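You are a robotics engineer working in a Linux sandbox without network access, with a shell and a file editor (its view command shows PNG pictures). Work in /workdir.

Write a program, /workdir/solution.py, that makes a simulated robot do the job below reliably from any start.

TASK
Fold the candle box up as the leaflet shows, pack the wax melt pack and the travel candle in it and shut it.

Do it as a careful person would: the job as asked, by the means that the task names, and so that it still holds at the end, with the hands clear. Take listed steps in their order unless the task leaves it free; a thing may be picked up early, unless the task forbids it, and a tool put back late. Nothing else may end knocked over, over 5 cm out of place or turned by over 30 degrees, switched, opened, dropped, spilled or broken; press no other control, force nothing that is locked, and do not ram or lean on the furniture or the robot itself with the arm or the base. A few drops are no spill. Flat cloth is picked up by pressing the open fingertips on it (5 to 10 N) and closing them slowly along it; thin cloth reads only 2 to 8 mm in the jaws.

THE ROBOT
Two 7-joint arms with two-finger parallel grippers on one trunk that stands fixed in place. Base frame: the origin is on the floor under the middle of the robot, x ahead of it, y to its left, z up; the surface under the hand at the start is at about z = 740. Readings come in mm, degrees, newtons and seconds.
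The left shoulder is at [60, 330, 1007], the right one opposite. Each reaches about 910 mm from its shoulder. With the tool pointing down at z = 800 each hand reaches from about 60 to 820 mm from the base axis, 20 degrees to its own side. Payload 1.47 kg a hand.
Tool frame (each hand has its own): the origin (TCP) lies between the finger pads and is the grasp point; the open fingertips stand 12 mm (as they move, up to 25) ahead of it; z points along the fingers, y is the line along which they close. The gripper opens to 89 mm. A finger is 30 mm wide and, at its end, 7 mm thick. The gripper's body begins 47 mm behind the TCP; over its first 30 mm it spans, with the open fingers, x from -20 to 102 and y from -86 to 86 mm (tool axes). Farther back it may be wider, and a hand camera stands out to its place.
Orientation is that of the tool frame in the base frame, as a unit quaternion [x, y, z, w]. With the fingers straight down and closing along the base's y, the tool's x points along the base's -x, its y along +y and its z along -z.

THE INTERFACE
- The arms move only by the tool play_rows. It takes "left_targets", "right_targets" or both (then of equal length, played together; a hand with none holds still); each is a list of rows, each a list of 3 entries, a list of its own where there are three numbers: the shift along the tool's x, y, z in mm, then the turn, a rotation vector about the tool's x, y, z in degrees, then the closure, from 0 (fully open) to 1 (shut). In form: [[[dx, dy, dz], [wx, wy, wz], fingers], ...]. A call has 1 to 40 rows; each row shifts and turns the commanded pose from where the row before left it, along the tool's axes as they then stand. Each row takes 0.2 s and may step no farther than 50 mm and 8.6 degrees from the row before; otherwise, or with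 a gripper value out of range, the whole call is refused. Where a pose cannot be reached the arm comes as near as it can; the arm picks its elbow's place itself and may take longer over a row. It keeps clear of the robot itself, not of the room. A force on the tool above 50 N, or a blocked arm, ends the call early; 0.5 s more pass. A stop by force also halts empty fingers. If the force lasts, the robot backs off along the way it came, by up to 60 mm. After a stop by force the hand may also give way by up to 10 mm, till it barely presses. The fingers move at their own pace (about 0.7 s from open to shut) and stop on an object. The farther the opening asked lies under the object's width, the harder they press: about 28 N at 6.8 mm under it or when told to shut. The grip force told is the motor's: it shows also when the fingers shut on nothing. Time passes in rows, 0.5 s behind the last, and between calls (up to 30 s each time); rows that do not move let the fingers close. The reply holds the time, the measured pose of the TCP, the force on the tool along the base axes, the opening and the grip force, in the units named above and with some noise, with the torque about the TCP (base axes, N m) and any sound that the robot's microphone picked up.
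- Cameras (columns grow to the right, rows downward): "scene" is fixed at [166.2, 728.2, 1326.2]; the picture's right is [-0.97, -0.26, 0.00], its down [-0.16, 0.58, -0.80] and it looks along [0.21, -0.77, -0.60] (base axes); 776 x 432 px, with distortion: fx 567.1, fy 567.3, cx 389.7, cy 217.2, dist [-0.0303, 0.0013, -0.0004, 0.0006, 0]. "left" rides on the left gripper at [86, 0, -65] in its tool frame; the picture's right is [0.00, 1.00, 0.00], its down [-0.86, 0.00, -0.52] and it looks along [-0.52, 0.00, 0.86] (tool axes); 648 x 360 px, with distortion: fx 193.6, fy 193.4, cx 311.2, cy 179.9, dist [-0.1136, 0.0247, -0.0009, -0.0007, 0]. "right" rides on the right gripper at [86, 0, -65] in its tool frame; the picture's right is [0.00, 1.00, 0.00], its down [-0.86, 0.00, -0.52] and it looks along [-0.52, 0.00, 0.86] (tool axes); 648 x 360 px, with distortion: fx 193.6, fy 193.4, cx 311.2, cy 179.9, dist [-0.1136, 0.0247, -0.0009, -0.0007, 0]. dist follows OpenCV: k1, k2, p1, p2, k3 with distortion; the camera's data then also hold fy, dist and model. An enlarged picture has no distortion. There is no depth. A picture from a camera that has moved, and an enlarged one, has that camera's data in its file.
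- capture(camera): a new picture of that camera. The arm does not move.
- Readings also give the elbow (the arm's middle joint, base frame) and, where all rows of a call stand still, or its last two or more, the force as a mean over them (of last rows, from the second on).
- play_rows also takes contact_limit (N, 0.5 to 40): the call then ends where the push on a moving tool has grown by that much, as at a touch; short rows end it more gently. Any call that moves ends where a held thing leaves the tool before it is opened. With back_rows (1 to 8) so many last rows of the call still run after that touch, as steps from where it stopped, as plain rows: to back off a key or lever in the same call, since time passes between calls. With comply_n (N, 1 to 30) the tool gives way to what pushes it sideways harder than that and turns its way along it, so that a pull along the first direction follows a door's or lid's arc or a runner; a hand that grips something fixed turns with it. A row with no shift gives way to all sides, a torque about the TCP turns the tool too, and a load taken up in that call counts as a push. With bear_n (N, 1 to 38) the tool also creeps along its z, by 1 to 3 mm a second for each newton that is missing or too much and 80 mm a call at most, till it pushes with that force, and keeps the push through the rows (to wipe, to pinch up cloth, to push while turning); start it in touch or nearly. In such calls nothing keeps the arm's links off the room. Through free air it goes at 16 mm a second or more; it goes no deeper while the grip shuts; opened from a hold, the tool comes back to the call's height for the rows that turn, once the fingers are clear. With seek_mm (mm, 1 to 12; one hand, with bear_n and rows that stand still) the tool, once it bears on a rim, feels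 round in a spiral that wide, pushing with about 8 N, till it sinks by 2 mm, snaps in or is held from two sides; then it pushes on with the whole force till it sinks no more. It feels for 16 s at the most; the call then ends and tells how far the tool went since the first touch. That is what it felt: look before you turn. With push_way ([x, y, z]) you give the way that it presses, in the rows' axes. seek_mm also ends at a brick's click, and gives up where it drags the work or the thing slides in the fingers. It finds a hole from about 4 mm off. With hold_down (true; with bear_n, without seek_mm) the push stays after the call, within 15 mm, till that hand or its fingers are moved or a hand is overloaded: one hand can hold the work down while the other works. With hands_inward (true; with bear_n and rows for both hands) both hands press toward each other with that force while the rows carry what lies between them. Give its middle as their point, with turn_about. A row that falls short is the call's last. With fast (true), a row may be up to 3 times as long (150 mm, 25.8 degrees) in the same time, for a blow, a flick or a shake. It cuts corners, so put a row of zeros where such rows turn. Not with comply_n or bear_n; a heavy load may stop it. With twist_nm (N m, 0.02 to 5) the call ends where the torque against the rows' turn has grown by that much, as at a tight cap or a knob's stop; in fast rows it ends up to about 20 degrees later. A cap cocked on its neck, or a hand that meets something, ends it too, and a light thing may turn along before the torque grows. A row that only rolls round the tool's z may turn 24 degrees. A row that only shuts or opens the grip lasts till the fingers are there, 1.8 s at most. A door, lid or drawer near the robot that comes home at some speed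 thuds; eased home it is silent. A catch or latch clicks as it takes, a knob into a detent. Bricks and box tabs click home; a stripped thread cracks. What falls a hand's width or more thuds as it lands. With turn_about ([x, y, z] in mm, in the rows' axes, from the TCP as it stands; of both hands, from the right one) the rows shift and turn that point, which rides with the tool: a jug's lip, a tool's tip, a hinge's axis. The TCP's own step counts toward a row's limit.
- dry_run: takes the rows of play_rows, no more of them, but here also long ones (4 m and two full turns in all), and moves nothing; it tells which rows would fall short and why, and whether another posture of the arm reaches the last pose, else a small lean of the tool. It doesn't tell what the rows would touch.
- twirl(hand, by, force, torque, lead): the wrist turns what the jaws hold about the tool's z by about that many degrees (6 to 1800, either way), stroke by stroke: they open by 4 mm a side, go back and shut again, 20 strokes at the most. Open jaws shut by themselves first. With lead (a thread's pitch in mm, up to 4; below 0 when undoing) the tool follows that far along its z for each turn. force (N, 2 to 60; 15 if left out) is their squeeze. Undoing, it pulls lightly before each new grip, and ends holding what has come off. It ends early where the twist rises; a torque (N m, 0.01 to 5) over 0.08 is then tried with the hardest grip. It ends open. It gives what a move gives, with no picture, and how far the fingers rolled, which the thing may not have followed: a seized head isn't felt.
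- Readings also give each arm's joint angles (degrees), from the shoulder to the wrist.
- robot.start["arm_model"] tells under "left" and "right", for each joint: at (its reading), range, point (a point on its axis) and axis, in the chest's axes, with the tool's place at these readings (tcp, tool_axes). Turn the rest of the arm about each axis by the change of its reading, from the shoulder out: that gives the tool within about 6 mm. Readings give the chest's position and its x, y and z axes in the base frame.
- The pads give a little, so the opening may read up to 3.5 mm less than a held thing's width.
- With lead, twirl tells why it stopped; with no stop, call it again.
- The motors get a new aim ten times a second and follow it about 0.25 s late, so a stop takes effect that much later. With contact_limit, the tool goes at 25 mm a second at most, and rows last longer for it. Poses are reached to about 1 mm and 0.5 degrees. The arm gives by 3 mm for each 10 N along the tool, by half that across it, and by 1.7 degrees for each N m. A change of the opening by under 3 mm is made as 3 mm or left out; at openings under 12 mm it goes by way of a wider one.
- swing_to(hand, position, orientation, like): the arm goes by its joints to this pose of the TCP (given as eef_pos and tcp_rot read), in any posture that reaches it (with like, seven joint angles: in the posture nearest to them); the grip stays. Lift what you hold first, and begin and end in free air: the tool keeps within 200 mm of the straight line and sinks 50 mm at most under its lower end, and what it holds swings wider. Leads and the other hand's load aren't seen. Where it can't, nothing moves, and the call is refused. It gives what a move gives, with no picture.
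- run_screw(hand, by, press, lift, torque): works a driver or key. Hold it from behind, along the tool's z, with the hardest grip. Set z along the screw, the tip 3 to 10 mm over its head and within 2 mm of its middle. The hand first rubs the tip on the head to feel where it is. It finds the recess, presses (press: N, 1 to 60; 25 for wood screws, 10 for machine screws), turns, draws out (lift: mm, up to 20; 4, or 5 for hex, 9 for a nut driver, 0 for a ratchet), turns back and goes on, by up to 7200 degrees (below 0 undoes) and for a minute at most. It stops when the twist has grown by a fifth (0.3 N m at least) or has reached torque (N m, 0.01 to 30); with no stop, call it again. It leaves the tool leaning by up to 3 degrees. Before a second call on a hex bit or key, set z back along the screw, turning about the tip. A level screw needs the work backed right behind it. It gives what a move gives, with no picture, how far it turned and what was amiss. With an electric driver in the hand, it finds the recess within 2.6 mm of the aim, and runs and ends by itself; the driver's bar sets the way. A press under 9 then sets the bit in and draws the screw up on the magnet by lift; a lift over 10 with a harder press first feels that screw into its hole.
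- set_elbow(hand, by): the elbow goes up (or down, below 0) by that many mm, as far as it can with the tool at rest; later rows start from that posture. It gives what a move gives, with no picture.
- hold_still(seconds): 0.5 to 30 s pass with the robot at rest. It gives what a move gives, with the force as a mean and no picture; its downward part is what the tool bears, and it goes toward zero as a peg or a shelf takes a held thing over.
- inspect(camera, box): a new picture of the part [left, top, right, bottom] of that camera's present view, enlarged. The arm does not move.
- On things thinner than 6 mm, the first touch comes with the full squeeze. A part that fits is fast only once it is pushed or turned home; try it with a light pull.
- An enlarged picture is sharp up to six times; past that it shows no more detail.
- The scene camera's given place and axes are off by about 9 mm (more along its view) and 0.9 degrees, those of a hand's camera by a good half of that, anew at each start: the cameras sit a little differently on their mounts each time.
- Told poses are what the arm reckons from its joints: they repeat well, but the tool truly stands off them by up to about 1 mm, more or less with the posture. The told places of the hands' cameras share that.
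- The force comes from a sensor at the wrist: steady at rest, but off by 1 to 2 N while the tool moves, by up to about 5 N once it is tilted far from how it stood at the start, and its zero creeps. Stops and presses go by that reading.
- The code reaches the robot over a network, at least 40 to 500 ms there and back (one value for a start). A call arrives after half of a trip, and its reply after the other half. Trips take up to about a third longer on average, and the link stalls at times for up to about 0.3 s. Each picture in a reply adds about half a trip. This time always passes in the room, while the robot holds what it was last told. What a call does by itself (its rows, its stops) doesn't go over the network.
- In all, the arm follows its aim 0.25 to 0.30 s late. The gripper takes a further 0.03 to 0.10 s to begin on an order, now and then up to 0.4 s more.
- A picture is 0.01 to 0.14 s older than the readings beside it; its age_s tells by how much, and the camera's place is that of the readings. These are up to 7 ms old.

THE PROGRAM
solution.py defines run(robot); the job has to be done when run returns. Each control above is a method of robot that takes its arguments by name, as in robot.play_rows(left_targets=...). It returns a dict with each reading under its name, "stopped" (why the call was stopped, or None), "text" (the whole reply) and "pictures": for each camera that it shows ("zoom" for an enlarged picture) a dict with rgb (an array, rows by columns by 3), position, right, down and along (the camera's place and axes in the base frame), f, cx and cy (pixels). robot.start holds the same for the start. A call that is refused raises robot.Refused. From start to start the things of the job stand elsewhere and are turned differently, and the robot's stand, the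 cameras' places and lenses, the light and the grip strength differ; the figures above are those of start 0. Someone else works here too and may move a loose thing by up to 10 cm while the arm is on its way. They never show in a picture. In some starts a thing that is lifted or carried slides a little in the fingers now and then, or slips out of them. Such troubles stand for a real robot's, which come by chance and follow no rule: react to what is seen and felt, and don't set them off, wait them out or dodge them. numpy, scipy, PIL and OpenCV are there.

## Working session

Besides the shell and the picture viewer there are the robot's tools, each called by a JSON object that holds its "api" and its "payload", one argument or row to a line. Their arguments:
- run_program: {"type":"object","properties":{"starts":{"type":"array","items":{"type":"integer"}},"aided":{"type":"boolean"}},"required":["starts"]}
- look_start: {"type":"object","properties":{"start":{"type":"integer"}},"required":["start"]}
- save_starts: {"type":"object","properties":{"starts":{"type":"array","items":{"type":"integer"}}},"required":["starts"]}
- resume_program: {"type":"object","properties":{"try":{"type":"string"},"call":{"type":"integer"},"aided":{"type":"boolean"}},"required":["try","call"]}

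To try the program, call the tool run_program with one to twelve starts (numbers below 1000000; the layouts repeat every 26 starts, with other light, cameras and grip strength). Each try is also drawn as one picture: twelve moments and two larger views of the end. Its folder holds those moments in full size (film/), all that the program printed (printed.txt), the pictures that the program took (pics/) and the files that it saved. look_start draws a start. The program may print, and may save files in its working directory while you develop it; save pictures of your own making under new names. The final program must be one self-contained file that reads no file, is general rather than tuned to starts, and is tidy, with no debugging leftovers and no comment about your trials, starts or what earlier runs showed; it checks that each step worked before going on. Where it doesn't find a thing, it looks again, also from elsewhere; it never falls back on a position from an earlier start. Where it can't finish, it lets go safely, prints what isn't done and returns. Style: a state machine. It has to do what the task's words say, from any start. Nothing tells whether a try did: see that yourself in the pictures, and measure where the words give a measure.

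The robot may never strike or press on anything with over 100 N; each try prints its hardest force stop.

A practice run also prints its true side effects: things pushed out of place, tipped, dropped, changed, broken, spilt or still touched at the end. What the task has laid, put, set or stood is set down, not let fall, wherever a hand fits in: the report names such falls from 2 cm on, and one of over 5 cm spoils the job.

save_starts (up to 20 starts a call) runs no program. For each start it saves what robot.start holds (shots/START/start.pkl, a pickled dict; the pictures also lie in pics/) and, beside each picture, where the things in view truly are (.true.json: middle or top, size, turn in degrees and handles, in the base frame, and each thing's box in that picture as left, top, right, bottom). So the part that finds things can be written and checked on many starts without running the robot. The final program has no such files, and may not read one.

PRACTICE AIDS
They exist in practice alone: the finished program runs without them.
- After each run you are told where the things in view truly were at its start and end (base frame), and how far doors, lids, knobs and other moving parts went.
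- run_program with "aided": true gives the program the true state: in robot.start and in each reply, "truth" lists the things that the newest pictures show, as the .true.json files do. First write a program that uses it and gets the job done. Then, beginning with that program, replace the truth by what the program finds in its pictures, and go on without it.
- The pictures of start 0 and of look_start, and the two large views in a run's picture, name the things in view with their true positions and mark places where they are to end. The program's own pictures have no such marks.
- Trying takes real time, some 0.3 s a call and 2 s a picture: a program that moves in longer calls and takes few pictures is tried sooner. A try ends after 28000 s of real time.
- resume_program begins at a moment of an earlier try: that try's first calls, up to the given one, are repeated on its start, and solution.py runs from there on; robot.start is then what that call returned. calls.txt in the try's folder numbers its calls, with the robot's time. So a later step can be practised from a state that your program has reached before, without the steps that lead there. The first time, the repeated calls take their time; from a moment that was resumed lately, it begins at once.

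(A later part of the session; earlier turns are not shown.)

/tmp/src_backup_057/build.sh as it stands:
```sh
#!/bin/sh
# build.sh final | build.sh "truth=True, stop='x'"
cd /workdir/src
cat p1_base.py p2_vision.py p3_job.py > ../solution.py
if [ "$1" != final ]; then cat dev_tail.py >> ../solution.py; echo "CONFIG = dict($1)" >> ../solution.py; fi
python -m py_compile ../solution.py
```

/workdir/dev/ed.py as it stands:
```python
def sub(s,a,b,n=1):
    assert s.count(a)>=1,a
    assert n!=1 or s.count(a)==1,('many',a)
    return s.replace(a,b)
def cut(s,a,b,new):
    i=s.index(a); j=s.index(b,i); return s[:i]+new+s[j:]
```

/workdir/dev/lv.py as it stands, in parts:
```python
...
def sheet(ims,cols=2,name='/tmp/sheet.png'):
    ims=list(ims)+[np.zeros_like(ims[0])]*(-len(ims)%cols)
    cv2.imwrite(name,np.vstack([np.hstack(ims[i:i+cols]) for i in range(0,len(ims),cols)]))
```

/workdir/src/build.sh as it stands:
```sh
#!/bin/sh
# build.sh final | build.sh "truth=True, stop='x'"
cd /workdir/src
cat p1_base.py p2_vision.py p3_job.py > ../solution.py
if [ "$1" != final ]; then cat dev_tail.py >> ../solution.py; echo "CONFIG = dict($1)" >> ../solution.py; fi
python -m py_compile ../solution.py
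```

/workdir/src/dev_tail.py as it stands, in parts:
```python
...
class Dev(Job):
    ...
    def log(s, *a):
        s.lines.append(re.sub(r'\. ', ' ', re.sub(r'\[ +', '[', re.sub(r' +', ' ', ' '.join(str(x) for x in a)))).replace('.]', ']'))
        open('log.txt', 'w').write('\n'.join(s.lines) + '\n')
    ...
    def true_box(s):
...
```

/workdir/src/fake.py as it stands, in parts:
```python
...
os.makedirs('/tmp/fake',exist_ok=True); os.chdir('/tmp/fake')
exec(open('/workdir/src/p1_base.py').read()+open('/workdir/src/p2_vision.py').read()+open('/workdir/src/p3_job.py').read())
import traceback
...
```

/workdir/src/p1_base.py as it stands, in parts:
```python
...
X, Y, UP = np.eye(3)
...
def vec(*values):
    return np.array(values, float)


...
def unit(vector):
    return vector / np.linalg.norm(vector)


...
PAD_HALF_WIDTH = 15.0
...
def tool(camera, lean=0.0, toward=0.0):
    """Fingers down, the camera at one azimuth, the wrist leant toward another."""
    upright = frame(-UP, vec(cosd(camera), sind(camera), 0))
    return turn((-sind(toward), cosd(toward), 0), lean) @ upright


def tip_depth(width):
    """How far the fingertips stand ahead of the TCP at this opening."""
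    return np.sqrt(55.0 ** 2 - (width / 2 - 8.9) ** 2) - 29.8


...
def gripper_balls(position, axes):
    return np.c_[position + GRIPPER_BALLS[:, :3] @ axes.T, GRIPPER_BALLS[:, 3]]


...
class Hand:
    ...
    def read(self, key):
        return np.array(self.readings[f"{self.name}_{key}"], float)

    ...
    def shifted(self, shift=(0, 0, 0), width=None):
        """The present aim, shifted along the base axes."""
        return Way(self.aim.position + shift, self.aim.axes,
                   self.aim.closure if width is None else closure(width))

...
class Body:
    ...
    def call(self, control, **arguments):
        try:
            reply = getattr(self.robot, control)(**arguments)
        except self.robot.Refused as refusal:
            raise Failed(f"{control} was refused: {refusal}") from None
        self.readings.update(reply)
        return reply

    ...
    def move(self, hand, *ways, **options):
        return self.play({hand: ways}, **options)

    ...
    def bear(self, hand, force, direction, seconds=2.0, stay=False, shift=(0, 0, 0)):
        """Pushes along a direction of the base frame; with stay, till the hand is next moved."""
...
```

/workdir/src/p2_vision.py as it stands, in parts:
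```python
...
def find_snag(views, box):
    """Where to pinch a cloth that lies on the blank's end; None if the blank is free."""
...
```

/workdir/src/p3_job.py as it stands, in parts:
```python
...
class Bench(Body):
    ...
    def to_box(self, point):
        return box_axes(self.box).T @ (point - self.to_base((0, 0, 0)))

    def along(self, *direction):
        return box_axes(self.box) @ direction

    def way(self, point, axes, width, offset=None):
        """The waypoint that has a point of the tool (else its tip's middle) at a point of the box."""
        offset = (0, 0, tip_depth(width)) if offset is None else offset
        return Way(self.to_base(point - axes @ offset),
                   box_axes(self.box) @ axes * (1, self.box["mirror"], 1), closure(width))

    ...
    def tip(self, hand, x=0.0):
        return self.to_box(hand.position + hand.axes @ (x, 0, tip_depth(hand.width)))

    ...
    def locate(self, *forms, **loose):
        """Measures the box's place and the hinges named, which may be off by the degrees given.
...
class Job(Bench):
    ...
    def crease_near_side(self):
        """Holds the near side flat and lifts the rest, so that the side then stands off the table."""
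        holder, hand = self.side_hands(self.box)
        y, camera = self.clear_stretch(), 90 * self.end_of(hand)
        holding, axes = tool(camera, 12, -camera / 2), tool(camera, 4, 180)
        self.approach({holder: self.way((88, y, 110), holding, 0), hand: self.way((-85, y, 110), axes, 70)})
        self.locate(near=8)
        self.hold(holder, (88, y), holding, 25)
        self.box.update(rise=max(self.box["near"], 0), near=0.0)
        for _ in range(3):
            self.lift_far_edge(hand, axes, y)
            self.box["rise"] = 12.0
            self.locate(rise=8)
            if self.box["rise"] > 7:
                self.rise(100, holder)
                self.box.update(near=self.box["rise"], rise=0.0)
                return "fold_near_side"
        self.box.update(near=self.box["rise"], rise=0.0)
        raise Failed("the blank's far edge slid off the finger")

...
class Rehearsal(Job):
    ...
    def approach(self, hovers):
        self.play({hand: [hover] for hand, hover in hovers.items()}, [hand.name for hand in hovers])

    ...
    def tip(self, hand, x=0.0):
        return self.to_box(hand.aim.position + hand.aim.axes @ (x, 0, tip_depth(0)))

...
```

View /workdir/runs/068_start28/film.png

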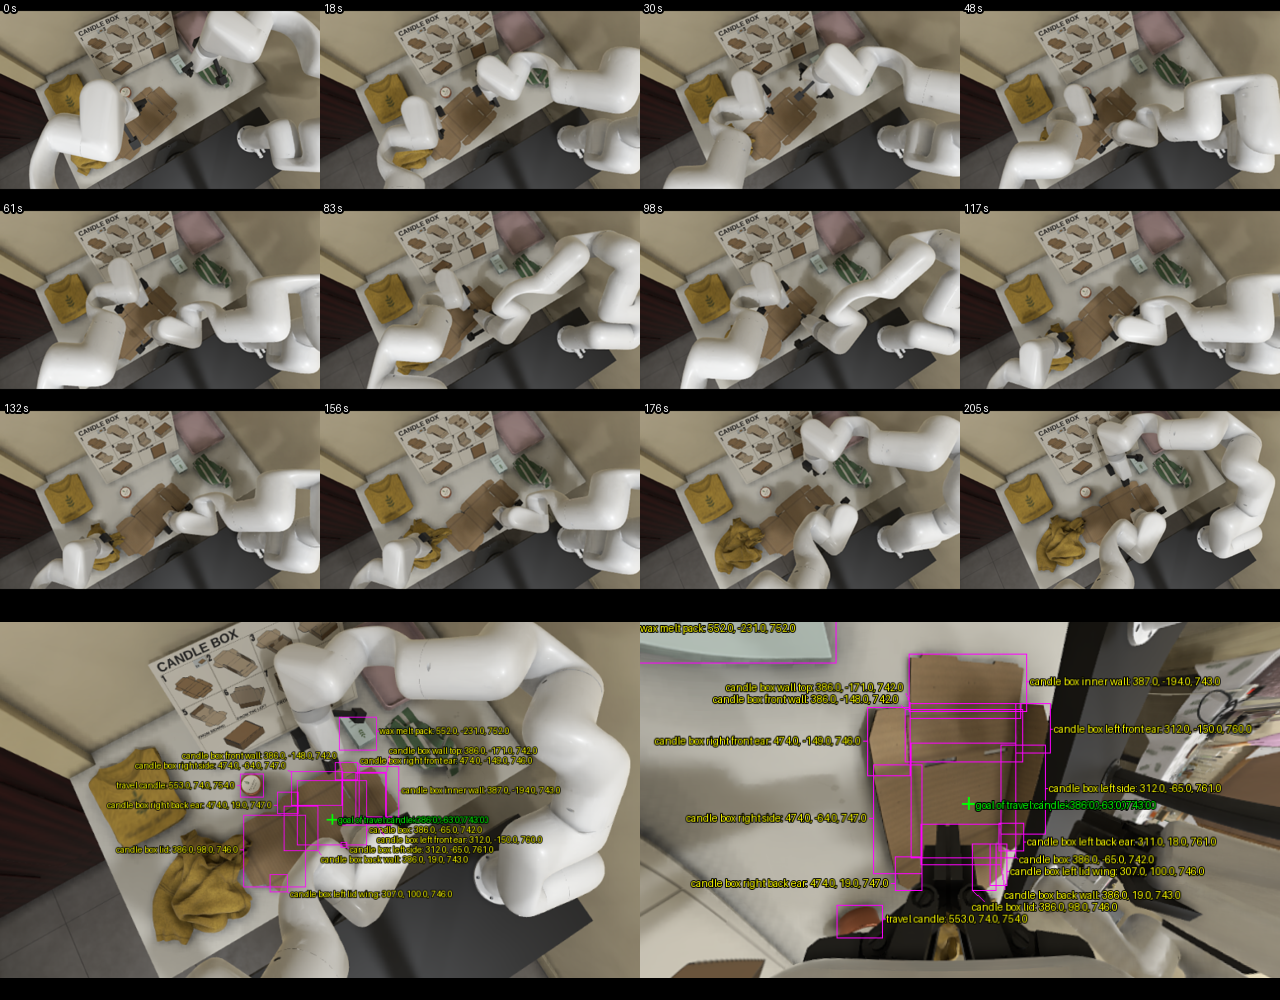

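```bash
cd /workdir; for d in runs/06[2-8]_*; do awk -v d=$(basename $d) '/^==/{st=$2} /(t pack|candle)\[/ && st!~/pack_/ {print d, st, $0}' $d/log.txt | sed -E 's/ [FK]\[[^]]*\]@\[[^]]*\]//g' | cut -c1-140 | head -3; done | head -50; echo; grep -h "seek" runs/06[2-5]_*/log.txt | wc -l; grep -l "has moved" runs/06*/log.txt
```

```text
062_start26 make_room #267 t511 L1556 F w9.6 t pack[474 51 755] candle[417 51 757] 
062_start26 tuck_wings #285 t546 L1588 F lq[-10 -19 72 161 57 2 12] LW=47 RW=51 LID=36 RBE=90 t pack[473 57 755] candle[417 56 757] box[0 -7
062_start26 tuck_flap #306 t590 L1648 K t pack[475 64 755] candle[418 63 757] box[0 -6 0 0 0] 
062_start33 make_room #258 t471 L1556 F w9.5 t pack[475 53 755] candle[419 56 757] 
062_start33 tuck_wings #276 t504 L1588 F lq[-9 -19 71 161 58 2 10] RW=51 RBE=90 t pack[475 57 755] box[2 -3 0 1 0] 
062_start33 tuck_wings #278 t509 L1592 FK LID=43 RW=98 LW=84 candle[418 61 757] box[2 -4 0 1 0] stopped in row 4 (right hand): the held thin
062_start34 tuck_wings #269 t512 L1592 FK LID=44 RW=91 LW=80 t pack[466 -41 755] candle[411 -39 757] box[0 -5 0 1 0] stopped in row 4 (right
062_start34 tuck_wings #273 t519 L1596 K LID=67 t pack[468 -37 755] box[-2 -8 0 2 0] 
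062_start34 raise_lid #296 t559 L1631 FK FL=55 BW=88 LID=77 t pack[469 -33 755] candle[414 -32 757] box[-2 -4 0 -1 0] 
062_start42 tuck_wings #277 t543 L1592 FK w81.2 LID=62 RW=98 LW=92 t pack[504 6 755] candle[446 9 757] box[-1 -5 0 1 0] 
062_start42 tuck_flap #293 t572 L1648 K t pack[507 14 755] candle[449 18 757] box[1 -7 0 0 0] 
062_start46 tuck_wings #276 t586 L1592 KF w81.3 LID=64 LW=101 RW=90 t pack[462 -14 755] box[0 -5 0 -1 0] 
062_start46 tuck_wings #277 t588 L1594 KF RW=86 LW=86 candle[407 -12 757] box[-2 -6 0 -1 0] 
062_start46 tuck_flap #292 t620 L1648 K t pack[464 -20 755] candle[408 -17 757] box[0 -5 0 1 0] 
063_start27 crease_far_side #53 t115 L1221 K w2.7 RS=74 candle[569 193 754] 
063_start40 tuck_wings #295 t657 L1632 F t pack[463 60 755] box[2 -3 0 1 0] 
063_start40 tuck_wings #296 t660 L1633 F lq[-2 -20 65 163 58 2 11] RW=52 candle[406 62 757] box[2 -4 0 1 0] 
063_start40 tuck_wings #300 t670 L1639 FK lq[-27 -32 91 158 101 14 -24] LW=86 RW=86 t pack[468 63 755] candle[410 64 757] box[-3 -7 0 1 0] 
063_start44 fold_back_ears #124 t271 L1304 K t pack[583 -98 752] box[0 -2 1 0 0] 
063_start44 fold_back_ears #125 t272 L1305 K w2.9 LBE=0 LS=90 t pack[598 -115 752] box[-1 -2 1 0 0] 
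063_start45 crease_far_side #57 t109 L1223 FK w2.8 t pack[531 -140 752] 
063_start50 make_room #278 t524 L1524 F w9.7 BW=44 t pack[504 47 755] candle[446 51 757] box[3 1 1 0 0] 
063_start50 tuck_wings #301 t568 L1637 FK LID=63 RW=98 LW=90 t pack[506 51 755] box[0 -3 0 1 0] 
063_start50 tuck_wings #302 t570 L1639 FK LW=86 RW=86 candle[451 55 757] box[-2 -4 0 1 0] 
065_start29 tuck_wings #295 t627 L1643 FK lq[-43 -26 108 146 62 7 15] LID=46 RW=92 LW=82 t pack[462 -41 755] candle[405 -39 757] box[1 -5 0 
065_start29 tuck_wings #297 t631 L1645 FK lq[-48 -24 117 147 67 1 12] LW=86 RW=86 t pack[466 -40 755] candle[409 -38 757] box[-3 -6 0 1 0] 
065_start29 tuck_flap #312 t661 L1699 K t pack[467 -34 755] candle[410 -32 757] box[0 -5 0 0 0] 
065_start30 fold_near_side #42 t77 L1276 F LS=124 candle[627 175 754] 
065_start30 free_blank #127 t218 L1212 KF LS=73 FL=1 LID=1 -shirt[454 462 761] candle[632 177 754] box[-12 114 1 -6 1] 
065_start31 free_blank #70 t130 L1205 K w6.6 w2.7 t pack[598 -200 752] box[73 79 1 1 0] 
065_start31 free_blank #71 t132 L1205 K w6.6 w2.7 t pack[602 -207 752] box[81 88 1 1 0] 
065_start31 free_blank #72 t133 L1205 K w6.6 w2.7 t pack[605 -214 752] box[90 97 1 1 0] 
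065_start32 tuck_wings #296 t594 L1645 FK lq[-48 -24 117 148 66 0 13] LW=86 RW=86 t pack[466 -41 755] candle[411 -40 757] box[-3 -4 0 1 0] 
065_start32 tuck_flap #311 t624 L1699 K t pack[467 -34 755] candle[412 -33 757] box[1 -6 0 0 0] 
065_start32 tuck_flap #313 t629 L1701 FK FL=108 candle[413 -29 757] box[-1 -9 0 0 0] 
065_start35 make_room #265 t523 L1528 F w9.7 t pack[473 0 755] candle[416 4 757] box[2 1 1 0 0] 
065_start35 tuck_wings #287 t567 L1645 FK LW=86 RW=86 t pack[476 4 755] box[-2 -5 0 2 0] 
065_start35 tuck_wings #289 t570 L1647 K LID=68 candle[420 8 757] box[-3 -5 0 2 0] 
065_start41 tuck_wings #346 t750 L1643 FK w81.3 LID=64 RW=98 LW=92 t pack[463 14 755] box[0 -3 0 1 0] 
065_start41 tuck_wings #349 t755 L1647 K LID=68 candle[409 16 757] box[-2 -5 0 2 0] 
065_start41 tuck_flap #362 t786 L1699 K candle[409 22 757] box[0 -5 0 0 0] 
065_start44 make_room #270 t567 L1528 F w9.6 t pack[472 81 755] candle[416 85 757] box[4 1 1 0 0] 
065_start44 tuck_wings #293 t613 L1643 FK lq[43 -3 8 167 43 -14 10] LID=62 RW=101 LW=91 t pack[473 85 755] candle[417 89 757] box[1 -5 0 1 0
065_start44 tuck_wings #294 t615 L1645 FK LW=86 RW=86 t pack[477 86 755] candle[421 90 757] box[-4 -6 0 2 0] 
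065_start45 crease_far_side #60 t111 L1228 FK w2.8 t pack[527 -133 752] 
065_start45 make_room #263 t495 L1528 F w9.6 t pack[475 50 755] candle[415 52 757] box[2 0 1 0 0] 
065_start45 tuck_wings #287 t541 L1645 FK lq[-32 -30 94 156 100 13 -25] LW=86 RW=86 t pack[480 54 755] candle[419 56 757] box[-4 -5 0 2 0] 
065_start47 tuck_wings #275 t643 L1643 FK LID=45 RW=93 LW=84 t pack[466 9 755] box[0 -2 0 1 0] stopped in row 5 (right hand): the held thing
065_start47 tuck_wings #277 t648 L1645 FK LW=86 RW=86 candle[406 11 757] box[-1 -5 0 2 0] 
065_start47 tuck_wings #279 t652 L1647 K LID=68 t pack[468 13 755] box[-2 -6 0 2 0] 

187
runs/062_start35/log.txt
runs/063_start40/log.txt
runs/065_start31/log.txtawk: fatal: cannot open file `runs/064_start45/log.txt' for reading: No such file or directory
```

```bash
cd /workdir; for d in runs/06[2-5]_*; do awk -v d=$(basename $d) '/^==/{st=$2} /(t pack|candle)\[/ && st~/pack_/ && !/ w[45][0-9]/ {print d, st, $0}' $d/log.txt | sed -E 's/ [FK]\[[^]]*\]@\[[^]]*\]//g' | cut -c1-120 | head -3; done | head -40; grep -c "left the tool" runs/06[2-5]_*/log.txt | grep -v ":0"
```

```text
062_start35 pack_wax #231 t463 L1028 K t pack[435 -1 774] box[14 -16 0 4 0] 
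062_start35 pack_wax #240 t474 L1515 K BW=44 t pack[426 1 773] box[11 -8 0 -6 0] 
063_start32 pack_candle #263 t549 L1034 K candle[479 58 754] box[2 3 0 0 0] 
063_start40 pack_wax #224 t535 L1570 K t pack[628 -54 752] box[2 -1 0 0 0] 
065_start31 pack_candle #262 t518 L1576 F candle[569 223 754] box[-1 -3 0 0 0] 
065_start32 pack_wax #224 t485 L1588 K t pack[595 -105 752] stopped in row 7 (right hand): the held thing left the tool;
runs/062_start26/log.txt:1
runs/062_start33/log.txt:1
runs/062_start34/log.txt:1
runs/062_start42/log.txt:1
runs/062_start46/log.txt:1
runs/063_start39/log.txt:1
runs/063_start40/log.txt:1
runs/063_start50/log.txt:1
runs/065_start29/log.txt:1
runs/065_start31/log.txt:1
runs/065_start32/log.txt:2
runs/065_start35/log.txt:1
runs/065_start41/log.txt:1
runs/065_start44/log.txt:1
runs/065_start45/log.txt:1
runs/065_start47/log.txt:1
runs/065_start51/log.txt:1awk: fatal: cannot open file `runs/064_start45/log.txt' for reading: No such file or directory
```

```bash
cd /workdir; sed -n 28,60p dev/exp_peel.py; for d in runs/067_*; do echo "== $(grep START $d/log.txt)"; grep -E "corners|^snag|FAILED" $d/log.txt | sed -E 's/ +corners//; s/\[[-0-9 ]+\] (\[[-0-9 ]+\] \[[-0-9 ]+\]) \[[-0-9 ]+\] mid.*/\1/' | awk 'NR<=2 || NR%3==0 {printf "%s |", $0} END{print " LAST", $0}' | cut -c1-520; done
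```

```text
        ways = [left.shifted(step * d)]
        if v == 2 and f > 8: ways += [left.shifted(step * d + k * side) for k in (14, -14, 0)]
        s.move(left, *ways, step=4); corners(s, gone)
    snap(s, 'up'); s.log('MOST', most)
    return 'done'
Dev.crease_near_side = peel
Rehearsal.plan = lambda s, state: None
== START 103 variant 1
snag -63.7693842675102 209.33605216243882 | [-51 221 2] [-70 187 1] | [-55 219 1] [-71 185 1] | 30 [-54 226 15] [-70 193 6] | 45 [-54 230 22] [-70 197 10] | 60 [-57 239 34] [-72 208 18] | 80 [-58 259 51] [-73 230 31] | 100 [-57 272 69] [-73 246 45] | LAST  100 [-57 272 69] [-73 246 45]
== START 106 variant 2
snag -36.91130823449523 212.65273995293944 | [-12 232 1] [-34 198 1] | [-23 234 1] [-35 198 1] | 30 [-27 232 6] [-36 198 1] | 50 [-31 232 19] [-39 200 8] | 65 [-33 234 30] [-40 200 14] | 80 [-39 240 54] [-39 208 17] | 95 [-36 239 69] [-33 216 19] | LAST  100 [-36 239 74] [-34 216 23]
== START 108 variant 2
snag 36.65127336526862 231.13768130097768 | [90 242 2] [60 216 1] | [77 238 1] [47 215 1] | 25 [75 240 2] [49 217 5] | 40 [67 241 2] [48 216 3] | 55 [60 242 9] [46 219 11] | 70 [58 237 30] [49 227 28] | 85 [57 238 42] [50 231 38] | 100 [54 238 54] [49 234 51] | LAST  100 [54 238 54] [49 234 51]
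== START 129 variant 2
snag -65.53587341370853 208.29631564996174 | [-51 220 2] [-69 186 1] | [-52 218 1] [-66 183 1] | 25 [-55 218 11] [-66 183 4] | 40 [-59 219 23] [-68 184 11] | 55 [-60 221 35] [-70 188 19] | 70 [-61 223 45] [-71 191 25] | 85 [-65 224 48] [-72 193 28] | 100 [-54 230 25] [-64 197 11] | LAST  100 [-54 230 25] [-64 197 11]
== START 132 variant 3
snag -32.47540991110794 206.84576078818236 | [-13 233 1] [-35 199 1] | [-13 233 1] [-31 199 1] | 30 [-38 228 8] [-35 199 1] | 55 [-60 235 17] [-41 203 5] | 70 [-64 233 28] [-40 205 2] | 90 [-70 227 42] [-51 207 11] | LAST  100 [-74 226 51] [-57 208 17]
== START 134 variant 3
snag 38.33566463837934 231.77018991916543 | [87 243 2] [57 217 1] | LAST  [87 243 2] [57 217 1]
== START 155 variant 3
snag -65.34827142272522 211.17799272884818 | [-52 219 2] [-70 185 1] | [-56 217 1] [-72 181 1] | 30 [-68 215 11] [-79 179 3] | 45 [-72 214 18] [-80 179 6] | 60 [-78 213 26] [-84 179 12] | 75 [-85 213 34] [-91 179 16] | 90 [-98 215 42] [-99 182 22] | LAST  100 [-112 220 53] [-111 190 30]
== START 54 variant 0
snag -34.37219991593054 217.43782114585744 | [-13 232 1] [-35 198 1] | [-21 231 1] [-34 198 1] | 30 [-28 228 11] [-35 198 3] | 45 [-30 227 20] [-38 198 10] | 60 [-33 229 32] [-40 199 18] | 75 [-40 233 61] [-34 203 4] | 90 [-40 233 75] [-34 208 11] | LAST  100 [-39 232 83] [-35 211 17]
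== START 56 variant 0
snag 35.10976912825163 231.71390680660573 | [89 242 2] [59 216 1] | [75 239 1] [46 216 1] | 25 [73 240 2] [48 217 2] | 45 [74 241 2] [47 217 7] | 60 [64 241 2] [46 218 15] | 75 [55 238 11] [48 225 25] | 90 [52 240 21] [49 229 38] | LAST  100 [51 242 29] [47 232 45]
== START 77 variant 0
snag -66.08324435549359 206.4351641523897 | [-50 221 2] [-69 187 1] | [-53 220 1] [-71 185 1] | 25 [-56 221 18] [-70 186 7] | 40 [-58 220 29] [-73 187 14] | 55 [-59 220 40] [-73 187 22] | 70 [-59 219 50] [-73 189 29] | 85 [-60 220 53] [-74 190 32] | 100 [-58 222 49] [-72 192 29] | LAST  100 [-58 222 49] [-72 192 29]
== START 80 variant 1
snag -34.55283151784176 210.90213609037733 | [-14 233 1] [-36 199 1] | LAST  [-14 233 1] [-36 199 1]
== START 82 variant 1
snag 37.6415632316081 232.7243149541094 | [86 242 2] [56 216 1] | [73 239 1] [45 217 1] | 25 [70 248 2] [49 222 2] | 40 [64 253 2] [50 232 9] | 55 [63 259 8] [52 242 18] | 70 [59 267 23] [42 265 41] | 90 [61 281 37] [44 279 56] | LAST  100 [62 287 44] [43 283 64]
```

```bash
cd /workdir; for s in 82 103 155 56; do echo "== $s"; awk '/^snag/{f=1} f' runs/067_start$s/log.txt | grep -E "^#" | sed -E 's/ t[0-9]+ (L[0-9]+)? */ /; s/stopped in.*//; s/-shirt\[[^]]*\]//; s/@\[[^]]*\]( K)/\1/' | awk 'NR>5 && NR%2==0' | cut -c1-130; done
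```

```text
== 82
#16 K F[-0.9 -2 -3.3] K[0.3 1 1.6]@[38 237 19] w6.0 LID=2 box[-2 -3 0 -2 0] 
#18 K F[-0.9 -3.3 -6.1] K[0.7 3.1 3.3]@[38 246 30] w6.0 LID=4 box[-5 5 1 -1 0] 
#20 K F[-0.6 -3.7 -7.7] K[0.4 2.9 4 ]@[38 253 37] w6.0 LID=8 FL=5  candle[627 176 754] box[-6 15 1 -1 0] 
#22 K F[-0.7 -4.2 -9.9] K[0.2 4.5 5.9]@[38 257 45] w6.0 box[-8 21 1 -1 0] 
#24 K F[-0.8 -3.5 -11.1] K[0.3 4.1 6.2]@[38 264 54] w6.0 LID=14 box[-8 29 1 -1 0] 
#26 K F[-0.7 -2.9 -11.3] K[0.1 4.1 5.8]@[38 270 62] w6.0 LID=18 box[-8 39 1 -1 0] 
#28 K F[-0.5 -1.4 -6.9] K[0.1 0.8 3.6]@[37 281 75] w6.0 LID=24 box[-8 62 0 -1 0] 
#30 K F[-0.3 -1.2 -5.3] K[0 1 2.9]@[38 287 83] w6.0 box[-7 72 0 -1 0] 
== 103
#17 K F[-0.2 -1.6 -3.7] K[-0.2 1.8 1.5]@[-63 215 23] w9.2 LID=3 box[0 3 0 -1 0] 
#19 K F[-1.4 -2.3 -7.9] K[0.4 4 3.7]@[-63 227 38] w8.4 LID=8 box[-2 6 1 0 0] 
#21 K F[-1 -3.6 -10.1] K[-0.6 5.3 5.1]@[-62 233 45] w8.4  box[-6 9 1 1 0] 
#23 K F[-0.4 -3.5 -11.1] K[-0.7 5.5 5.9]@[-62 239 53] w8.4 LID=13 box[-7 12 1 1 0] 
#25 K F[-1.1 -1.8 -11.6] K[-0.1 4.4 5.3]@[-62 245 62] w8.4 LID=17 box[-9 21 1 2 0] 
#27 K F[-0.8 -0.3 -6.1] K[-0.1 0.4 1.9]@[-63 252 71] w8.4 LID=22  box[-14 38 0 3 0] 
#29 K F[-0.6 -0.5 -4.9] K[-0.2 1 2.3]@[-64 261 83] w8.4 BW=5  box[-16 51 0 3 0] 
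#31 K F[-0.4 -1.9 -4.4] K[-0.1 1.1 2.1]@[-63 270 95] w8.4 BW=9  box[-19 65 0 4 0] 
== 155
#16 K w8.8 box[9 0 1 -4 0] 
#18 K F[0.3 -0.1 -6.1] K[-1.4 0.5 3.7]@[-83 210 38] w8.8 LID=5  box[19 5 1 -9 0] 
#20 K F[1.5 -0.4 -7.2] K[-2.4 1.2 4.6]@[-88 211 46] w8.8 LID=7 box[21 8 1 -11 0] 
#22 K F[2.5 -0.3 -9.9] K[-3 1.3 6.2]@[-94 210 53] w8.8 LID=10  box[24 12 0 -13 0] 
#24 K F[3.2 -0.1 -12.6] K[-3.9 1.6 7.4]@[-99 211 60] w8.8 LID=13 box[26 14 0 -14 0] 
#26 K F[3.1 -0.8 -14.6] K[-3.4 2.3 8.4]@[-105 210 67] w8.4 box[34 24 0 -19 0] 
#28 K F[3.1 -0.6 -17.1] K[-4.7 3.5 10.1]@[-109 211 75] w8.4 LID=18 box[34 28 1 -20 0] 
#30 K F[2 -0 -16] K[-4 2.7 9.2]@[-116 211 84] w8.4 LID=21 box[39 42 0 -25 0] 
#32 K F[-0.4 1.2 -12.2] K[-1.6 0.1 5.2]@[-125 211 95] w8.4 LID=26  box[35 62 0 -29 0] 
== 56
#16 K F[-1.2 0.2 -3 ] K[0.2 -0.6 1.9]@[37 230 21] w8.1 LID=2 FL=4 box[-1 -4 1 -3 0] 
#18 K F[-1.4 0.7 -5.9] K[-0.2 -0.5 3.8]@[36 231 36] w7.6 box[-1 -3 1 -3 0] 
#20 K F[-1.4 0.6 -7 ] K[-0.2 0.2 4.9]@[36 231 51] w3.7 LID=5 box[-1 -2 1 -3 0] 
#22 K F[-2 1.1 -10.5] K[0.4 -0 7.3]@[36 231 60] w3.7 LID=8  box[-1 -1 1 -3 0] 
#24 K F[-2 1.4 -14.3] K[0.6 0.2 9.7]@[36 230 70] w3.7 FL=10 box[-2 1 1 -3 0] 
#26 K F[-2.2 1.6 -17.7] K[0.6 0.5 12.2]@[36 231 80] w3.7 LID=14  box[-2 3 1 -3 0] 
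#28 K F[-2.8 2.1 -20 ] K[1.7 0 13.4]@[36 230 89] w3.7 LID=16 box[-3 5 1 -3 0] 
#30 K F[-3.1 1.8 -23.4] K[1.6 0.7 15.9]@[36 231 98] w3.7 box[-4 7 1 -3 0] 
#32 K F[-3.7 2.3 -26.5] K[1.8 0.5 18.4]@[37 230 107] w3.7  box[-5 10 1 -3 0] 
```

```bash
cd /workdir; python - <<'E'
import cv2, numpy as np
ims=[]
for s in (82,103,155,56):
    row=[cv2.imread(f'runs/067_start{s}/x_up_{h}.png') for h in ('left','right')]
    ims.append(np.hstack(row))
cv2.imwrite('/tmp/sheet.png', np.vstack(ims))
E
```

```text
(no output)
```

View /tmp/sheet.png

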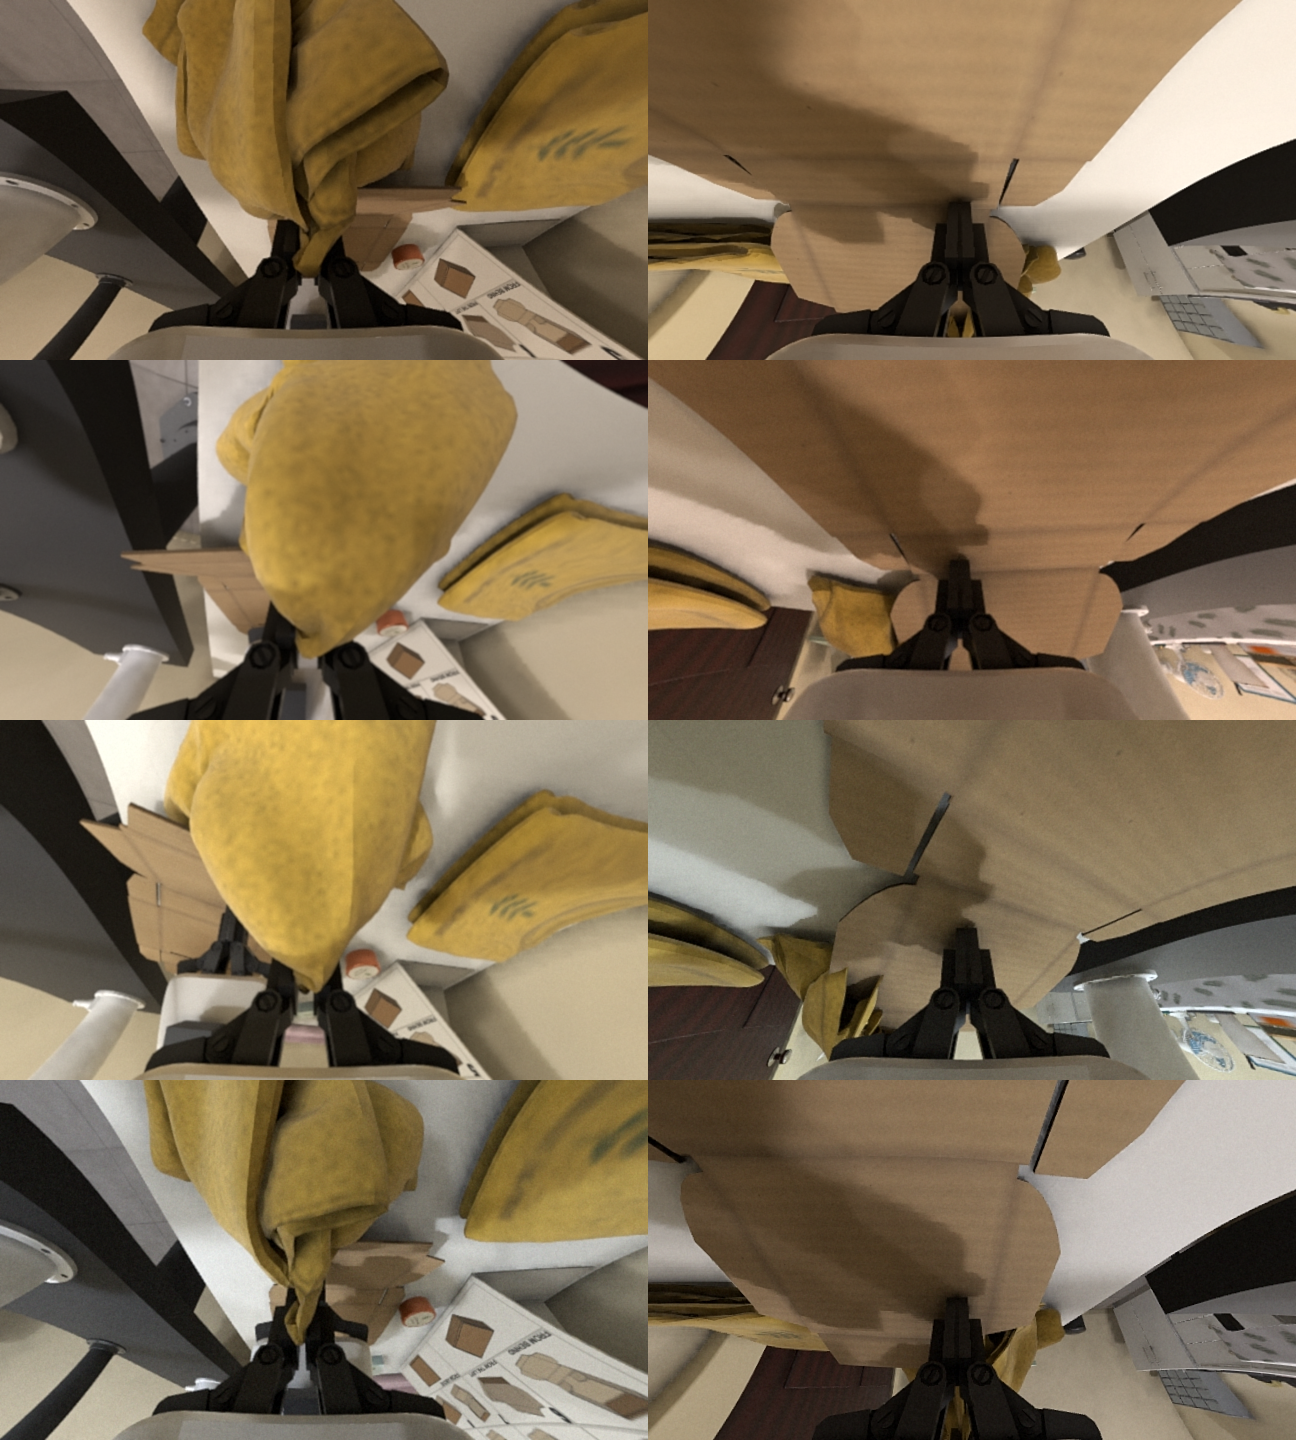

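```bash
cd /workdir; python - <<'E'
exec(open('/workdir/dev/ed.py').read())
p='/workdir/src/p3_job.py'; s=open(p).read()
s=sub(s,'''        self.locate(near=8)
        self.snag = find_snag(views, self.box)
''','''        self.locate(near=8)
        self.snag = find_snag(views, self.box) if views else None
''')
open(p,'w').write(s)
E
cat > dev/exp_side.py <<'E'

def corners(s, tag=''):
    t, b = s.truth.get('yellow t-shirt'), s.true_box()
    if t and b:
        keep = s.box; s.box = b
        s.log('    corners', tag, *[s.to_box(vec(*c)).round().astype(int) for c in t['own_corners'][1:3]], 'K', s.tip(s.left).round().astype(int), 'F', s.tip(s.right).round().astype(int), 'yaw', round(b['yaw'])); s.box = keep
def snap(s, name):
    for h in s.hands:
        r = s.call('capture', camera=h.name); cv2.imwrite(f'x_{name}_{h.name}.png', np.array(r['pictures'][h.name]['rgb']).astype(np.uint8)[..., ::-1])
def sideways(s):
    left, right = s.hands; x, y, _ = s.to_box(s.snag); s.script = []; sg = np.sign(x); s.fresh = {}; t0 = time.time()
    def over_cloth(height, width): return s.way((x, y, height), tool(90, 12, 90), width)
    def over_lid(height): return s.way((-52 * sg, 195, height), tool(-90, 30, -90 + 40 * sg * -1), 0, (PAD_HALF_WIDTH, 0, tip_depth(0)))
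    s.approach({left: over_cloth(120, 60), right: s.way((-52 * sg, 100, 130), over_lid(0).axes * 1 if 0 else tool(-90, 30, -90), 0)})
    s.log('snag', x, y); corners(s)
    s.move(left, over_cloth(45, 60)); s.move(left, over_cloth(5, 60), contact_limit=6, step=4)
    height = s.tip(left)[2]
    s.move(left, *(over_cloth(height - sink, width) for sink, width in enumerate(np.linspace(48, 0, 4))))
    s.move(left, over_cloth(height + 6, 0), step=2); corners(s)
    s.move(left, left.shifted(s.along(sg * 20, 10, 0)), step=6); corners(s, 'first')
    s.move(right, over_lid(60), over_lid(20), over_lid(10)); s.bear(right, 28, -UP, stay=True); corners(s, 'held')
    d = s.along(*unit(vec(sg, .2, 0))); across = s.along(0, 1, 0); gone = 20; wiggles = 0
    while gone < 150 and time.time() - t0 < 1500:
        f = -left.force @ d
        if f > 24 or left.width < .8: break
        step = 14 if f < 3 else 8 if f < 9 else 5; gone += step
        if f > 12 and wiggles < 3:
            wiggles += 1
            s.move(left, left.shifted(25 * across - 4 * d), step=8); corners(s, 'w+')
            s.move(left, left.shifted(-40 * across + 4 * d), step=10); corners(s, 'w-')
            s.move(left, left.shifted(15 * across + step * d), step=8)
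        else: s.move(left, left.shifted(step * d), step=6)
        corners(s, gone)
    snap(s, 'end')
    return 'done'
_crease = Dev.crease_near_side
Dev.crease_near_side = lambda s: sideways(s) if s.layout in (2, 4, 25) else _crease(s)
E
sed -i 's/tool(-90, 30, -90 + 40 \* sg \* -1)/tool(-90, 30, -90 - 35 * sg)/; s/over_lid(0).axes \* 1 if 0 else tool(-90, 30, -90)/tool(-90, 30, -90)/' dev/exp_side.py
python - <<'E'
# gripper-gripper gap for the experiment poses
import sys; sys.path.insert(0,'/workdir/dev')
exec(open('/workdir/src/p1_base.py').read())
def balls(p,ax,off): 
    return gripper_balls(vec(*p)-ax@vec(*off),ax)
for x,y in((-35,211),(37,229),(-69,211)):
    sg=np.sign(x)
    for lean,tw in ((30,-90-35*sg),(30,-90),(35,-90-50*sg)):
        a=balls((x+20*sg,y+10,20),tool(90,12,90),(0,0,24.5)); b=balls((-52*sg,195,3),tool(-90,lean,tw),(15,0,24.5))
        D=np.linalg.norm(a[:,None,:3]-b[None,:,:3],axis=2)-a[:,None,3]-b[None,:,3]
        print(x,lean,tw,D.min().round())
E
```

```text
-35 30 -55 6.0
-35 30 -90 1.0
-35 35 -40 8.0
37 30 -125 19.0
37 30 -90 14.0
37 35 -140 24.0
-69 30 -55 18.0
-69 30 -90 13.0
-69 35 -40 26.0
```

```bash
cd /workdir; sh src/build.sh "truth=False, tries=2" && cat dev/exp_side.py >> solution.py && python -m py_compile solution.py && echo ok
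```

```text
ok
```

{"api": "run_program", "payload": {
  "starts": [54,56,77,52,53,59,60,62,63,64,65,72],
  "aided": true
}}

```text
start 54: the program ran to its end; ended at 67 s after 35 calls; force stops 0; side effects: class tee was pushed out of place; candle box left dust is still touched; class tee is still touched; picture: runs/069_start54/film.png
truly, at the start (base frame, mm): candle box middle [404.0, 38.0, 742.0], turned 15.0 degrees; wax melt pack middle [552.0, -231.0, 752.0], turned 91.0 degrees; candle box inside top [404.0, 40.0, 743.0], turned 15.0 degrees; travel candle middle [553.0, 74.0, 754.0], turned -53.0 degrees; candle box right lid wing middle [437.0, 218.0, 743.0], turned to -0.0 degrees (shut 90.0, open 0.0); candle box right back ear middle [468.0, 141.0, 742.0], turned to -0.0 degrees (shut 90.0, open 0.0); candle box lid middle [362.0, 195.0, 743.0], turned to 0.2 degrees (shut 90.0, open 0.0); yellow t-shirt middle [390.0, 336.0, 768.0], its own corners (two of the hem, then the upper outer ends) [[327.0, 354.0, 742.0], [356.0, 267.0, 741.0], [386.0, 240.0, 741.0], [346.0, 418.0, 741.0]], the middle of its top edge [490.0, 315.0, 742.0], 21% lying open; candle box back wall middle [382.0, 119.0, 742.0], turned to 0.4 degrees (shut 90.0, open 0.0); candle box lid flap middle [343.0, 266.0, 744.0], turned to -0.0 degrees (shut 90.0, open 0.0); candle box right side middle [490.0, 61.0, 742.0], turned to -0.0 degrees (shut 90.0, open 0.0); candle box left lid wing middle [285.0, 177.0, 743.0], turned to -0.0 degrees (shut 90.0, open 0.0); candle box left back ear middle [297.0, 96.0, 742.0], turned to -0.0 degrees (shut 90.0, open 0.0); candle box inner wall middle [438.0, -87.0, 742.0], turned to 0.0 degrees (shut 90.0, open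 0.0); towel middle [419.0, -361.0, 759.0], its own corners [[326.0, -364.0, 741.0], [409.0, -405.0, 741.0], [543.0, -382.0, 741.0], [490.0, -356.0, 772.0]], 20% lying open; candle box wall top middle [432.0, -65.0, 742.0], turned to 0.0 degrees (shut 90.0, open 0.0)
truly, at the end (base frame, mm): candle box middle [434.0, 71.0, 746.0], turned 17.0 degrees; wax melt pack middle [552.0, -231.0, 752.0], turned 91.0 degrees; candle box inside top [433.0, 72.0, 748.0], turned 17.0 degrees; travel candle middle [571.0, 83.0, 754.0], turned -68.0 degrees; candle box left lid wing middle [311.0, 206.0, 742.0], turned to 3.1 degrees (shut 90.0, open 0.0); yellow t-shirt middle [454.0, 378.0, 762.0], its own corners (two of the hem, then the upper outer ends) [[365.0, 359.0, 742.0], [461.0, 315.0, 750.0], [427.0, 283.0, 741.0], [373.0, 445.0, 741.0]], the middle of its top edge [543.0, 351.0, 742.0], 21% lying open; candle box right lid wing middle [462.0, 251.0, 749.0], turned to -2.9 degrees (shut 90.0, open 0.0); candle box lid middle [387.0, 226.0, 745.0], turned to 1.2 degrees (shut 90.0, open 0.0); candle box lid flap middle [366.0, 297.0, 745.0], turned to -1.5 degrees (shut 90.0, open 0.0); candle box left back ear middle [325.0, 125.0, 742.0], turned to 1.4 degrees (shut 90.0, open 0.0); candle box back wall middle [410.0, 151.0, 746.0], turned to -1.3 degrees (shut 90.0, open 0.0); candle box right back ear middle [494.0, 176.0, 751.0], turned to -0.1 degrees (shut 90.0, open 0.0); folded yellow t-shirt middle [670.0, 328.0, 771.0], turned -89.0 degrees; candle box left side middle [349.0, 45.0, 742.0], turned to 2.0 degrees (shut 90.0, open 0.0); folded yellow t-shirt middle [680.0, 332.0, 750.0], turned -91.0 degrees; candle box right side middle [519.0, 97.0, 751.0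], turned to -0.0 degrees (shut 90.0, open 0.0)
truly, parts that move: candle box right lid wing turns from 90 (shut) to 0 (open) degrees: -0 at the start, -2.9 to -0 on the way, -2.9 at the end; candle box right back ear turns from 90 (shut) to 0 (open) degrees: -0 at the start, -0.1 to -0 on the way, -0.1 at the end; candle box lid turns from 90 (shut) to 0 (open) degrees: 0.2 at the start, -1 to 1.3 on the way, 1.2 at the end; candle box back wall turns from 90 (shut) to 0 (open) degrees: 0.4 at the start, -1.4 to 0.4 on the way, -1.3 at the end; candle box lid flap turns from 90 (shut) to 0 (open) degrees: -0 at the start, -1.5 to 1.3 on the way, -1.5 at the end; candle box right side turns from 90 (shut) to 0 (open) degrees: -0 at the start, -0 to -0 on the way, -0 at the end; candle box left lid wing turns from 90 (shut) to 0 (open) degrees: -0 at the start, -0 to 3.2 on the way, 3.1 at the end; candle box left back ear turns from 90 (shut) to 0 (open) degrees: -0 at the start, -0 to 1.4 on the way, 1.4 at the end
The box is folded, packed and shut.

start 56: the program ran to its end; ended at 61 s after 30 calls; force stops 0; side effects: none; picture: runs/069_start56/film.png
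truly, at the start (base frame, mm): candle box middle [486.0, 121.0, 742.0], turned -2.0 degrees; wax melt pack middle [605.0, -100.0, 752.0], turned 5.0 degrees; candle box inside top [486.0, 123.0, 743.0], turned -2.0 degrees; travel candle middle [623.0, 175.0, 754.0], turned -58.0 degrees; towel middle [469.0, -261.0, 759.0], its own corners [[375.0, -264.0, 741.0], [459.0, -305.0, 741.0], [593.0, -282.0, 741.0], [540.0, -256.0, 772.0]], 20% lying open; candle box inner wall middle [481.0, -8.0, 742.0], turned to 0.0 degrees (shut 90.0, open 0.0); candle box wall top middle [482.0, 14.0, 742.0], turned to 0.0 degrees (shut 90.0, open 0.0); candle box front wall middle [483.0, 37.0, 742.0], turned to 0.1 degrees (shut 90.0, open 0.0); candle box left front ear middle [394.0, 39.0, 742.0], turned to 0.0 degrees (shut 90.0, open 0.0); candle box right front ear middle [571.0, 33.0, 742.0], turned to 0.0 degrees (shut 90.0, open 0.0); candle box left back ear middle [400.0, 207.0, 742.0], turned to -0.0 degrees (shut 90.0, open 0.0); candle box left lid wing middle [412.0, 288.0, 743.0], turned to 0.0 degrees (shut 90.0, open 0.0); candle box back wall middle [488.0, 205.0, 742.0], turned to 0.4 degrees (shut 90.0, open 0.0); candle box left side middle [397.0, 124.0, 742.0], turned to -0.0 degrees (shut 90.0, open 0.0); candle box lid middle [491.0, 283.0, 743.0], turned to 0.2 degrees (shut 90.0, open 0.0); candle box lid flap middle [493.0, 357.0, 744.0], turned to -0.0 degrees (shut 90.0, open 0.0)
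truly, at the end (base frame, mm): candle box middle [477.0, 126.0, 742.0], turned -5.0 degrees; wax melt pack middle [605.0, -100.0, 752.0], turned 5.0 degrees; candle box inside top [478.0, 127.0, 743.0], turned -5.0 degrees; travel candle middle [625.0, 175.0, 754.0], turned -56.0 degrees; yellow t-shirt middle [436.0, 438.0, 765.0], its own corners (two of the hem, then the upper outer ends) [[374.0, 461.0, 742.0], [404.0, 375.0, 741.0], [436.0, 347.0, 741.0], [396.0, 521.0, 741.0]], the middle of its top edge [542.0, 415.0, 742.0], 20% lying open; candle box lid flap middle [497.0, 361.0, 745.0], turned to -0.7 degrees (shut 90.0, open 0.0); candle box right back ear middle [572.0, 201.0, 741.0], turned to -0.0 degrees (shut 90.0, open 0.0); candle box right lid wing middle [569.0, 284.0, 744.0], turned to -0.0 degrees (shut 90.0, open 0.0); candle box left lid wing middle [412.0, 296.0, 744.0], turned to 0.0 degrees (shut 90.0, open 0.0); candle box back wall middle [484.0, 209.0, 742.0], turned to 0.8 degrees (shut 90.0, open 0.0); candle box lid middle [491.0, 287.0, 744.0], turned to 0.7 degrees (shut 90.0, open 0.0); candle box right side middle [566.0, 119.0, 741.0], turned to -0.0 degrees (shut 90.0, open 0.0); candle box left back ear middle [396.0, 216.0, 741.0], turned to -0.0 degrees (shut 90.0, open 0.0); candle box left side middle [389.0, 133.0, 741.0], turned to -0.0 degrees (shut 90.0, open 0.0); candle box right front ear middle [559.0, 34.0, 742.0], turned to 0.2 degrees (shut 90.0, open 0.0); candle box front wall middle [471.0, 42.0, 742.0], turned to 0.2 degrees (shut 90.0, open 0.0)
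truly, parts that move: candle box inner wall turns from 90 (shut) to 0 (open) degrees: 0 at the start, 0 to 0 on the way, 0 at the end; candle box wall top turns from 90 (shut) to 0 (open) degrees: 0 at the start, 0 to 0 on the way, 0 at the end; candle box front wall turns from 90 (shut) to 0 (open) degrees: 0.1 at the start, 0.1 to 0.2 on the way, 0.2 at the end; candle box left front ear turns from 90 (shut) to 0 (open) degrees: 0 at the start, 0 to 0 on the way, 0 at the end; candle box right front ear turns from 90 (shut) to 0 (open) degrees: 0 at the start, 0 to 0.2 on the way, 0.2 at the end; candle box left back ear turns from 90 (shut) to 0 (open) degrees: -0 at the start, -0 to -0 on the way, -0 at the end; candle box left lid wing turns from 90 (shut) to 0 (open) degrees: 0 at the start, 0 to 0 on the way, 0 at the end; candle box back wall turns from 90 (shut) to 0 (open) degrees: 0.4 at the start, 0.4 to 0.8 on the way, 0.8 at the end
crease_near_side: a pose was out of reach.
crease_near_side: a pose was out of reach.
Not done: crease near side and the steps after it.

start 77: the program ran to its end; ended at 59 s after 34 calls; force stops 0; side effects: class tee was pushed out of place; candle box left dust is still touched; class tee is still touched; picture: runs/069_start77/film.png
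truly, at the start (base frame, mm): candle box middle [381.0, 40.0, 742.0], turned 19.0 degrees; wax melt pack middle [552.0, -136.0, 752.0], turned -45.0 degrees; candle box inside top [381.0, 42.0, 743.0], turned 19.0 degrees; travel candle middle [567.0, 142.0, 754.0], turned -103.0 degrees; yellow t-shirt middle [390.0, 336.0, 768.0], its own corners (two of the hem, then the upper outer ends) [[327.0, 354.0, 742.0], [356.0, 266.0, 742.0], [385.0, 240.0, 741.0], [346.0, 418.0, 741.0]], the middle of its top edge [490.0, 315.0, 742.0], 20% lying open; candle box right lid wing middle [401.0, 222.0, 743.0], turned to 0.0 degrees (shut 90.0, open 0.0); candle box right back ear middle [437.0, 148.0, 742.0], turned to -0.0 degrees (shut 90.0, open 0.0); candle box inner wall middle [424.0, -82.0, 742.0], turned to 0.0 degrees (shut 90.0, open 0.0); candle box wall top middle [416.0, -61.0, 742.0], turned to 0.0 degrees (shut 90.0, open 0.0); candle box lid middle [328.0, 193.0, 743.0], turned to 0.2 degrees (shut 90.0, open 0.0); candle box lid flap middle [303.0, 263.0, 744.0], turned to -0.0 degrees (shut 90.0, open 0.0); candle box front wall middle [409.0, -39.0, 742.0], turned to 0.0 degrees (shut 90.0, open 0.0); candle box right front ear middle [493.0, -11.0, 742.0], turned to -0.0 degrees (shut 90.0, open 0.0); folded yellow t-shirt middle [670.0, 327.0, 771.0], turned -89.0 degrees; candle box left front ear middle [326.0, -69.0, 742.0], turned to 0.1 degrees (shut 90.0, open 0.0); candle box back wall middle [354.0, 119.0, 742.0], turned to 0.4 degrees (shut 90.0, open 0.0)
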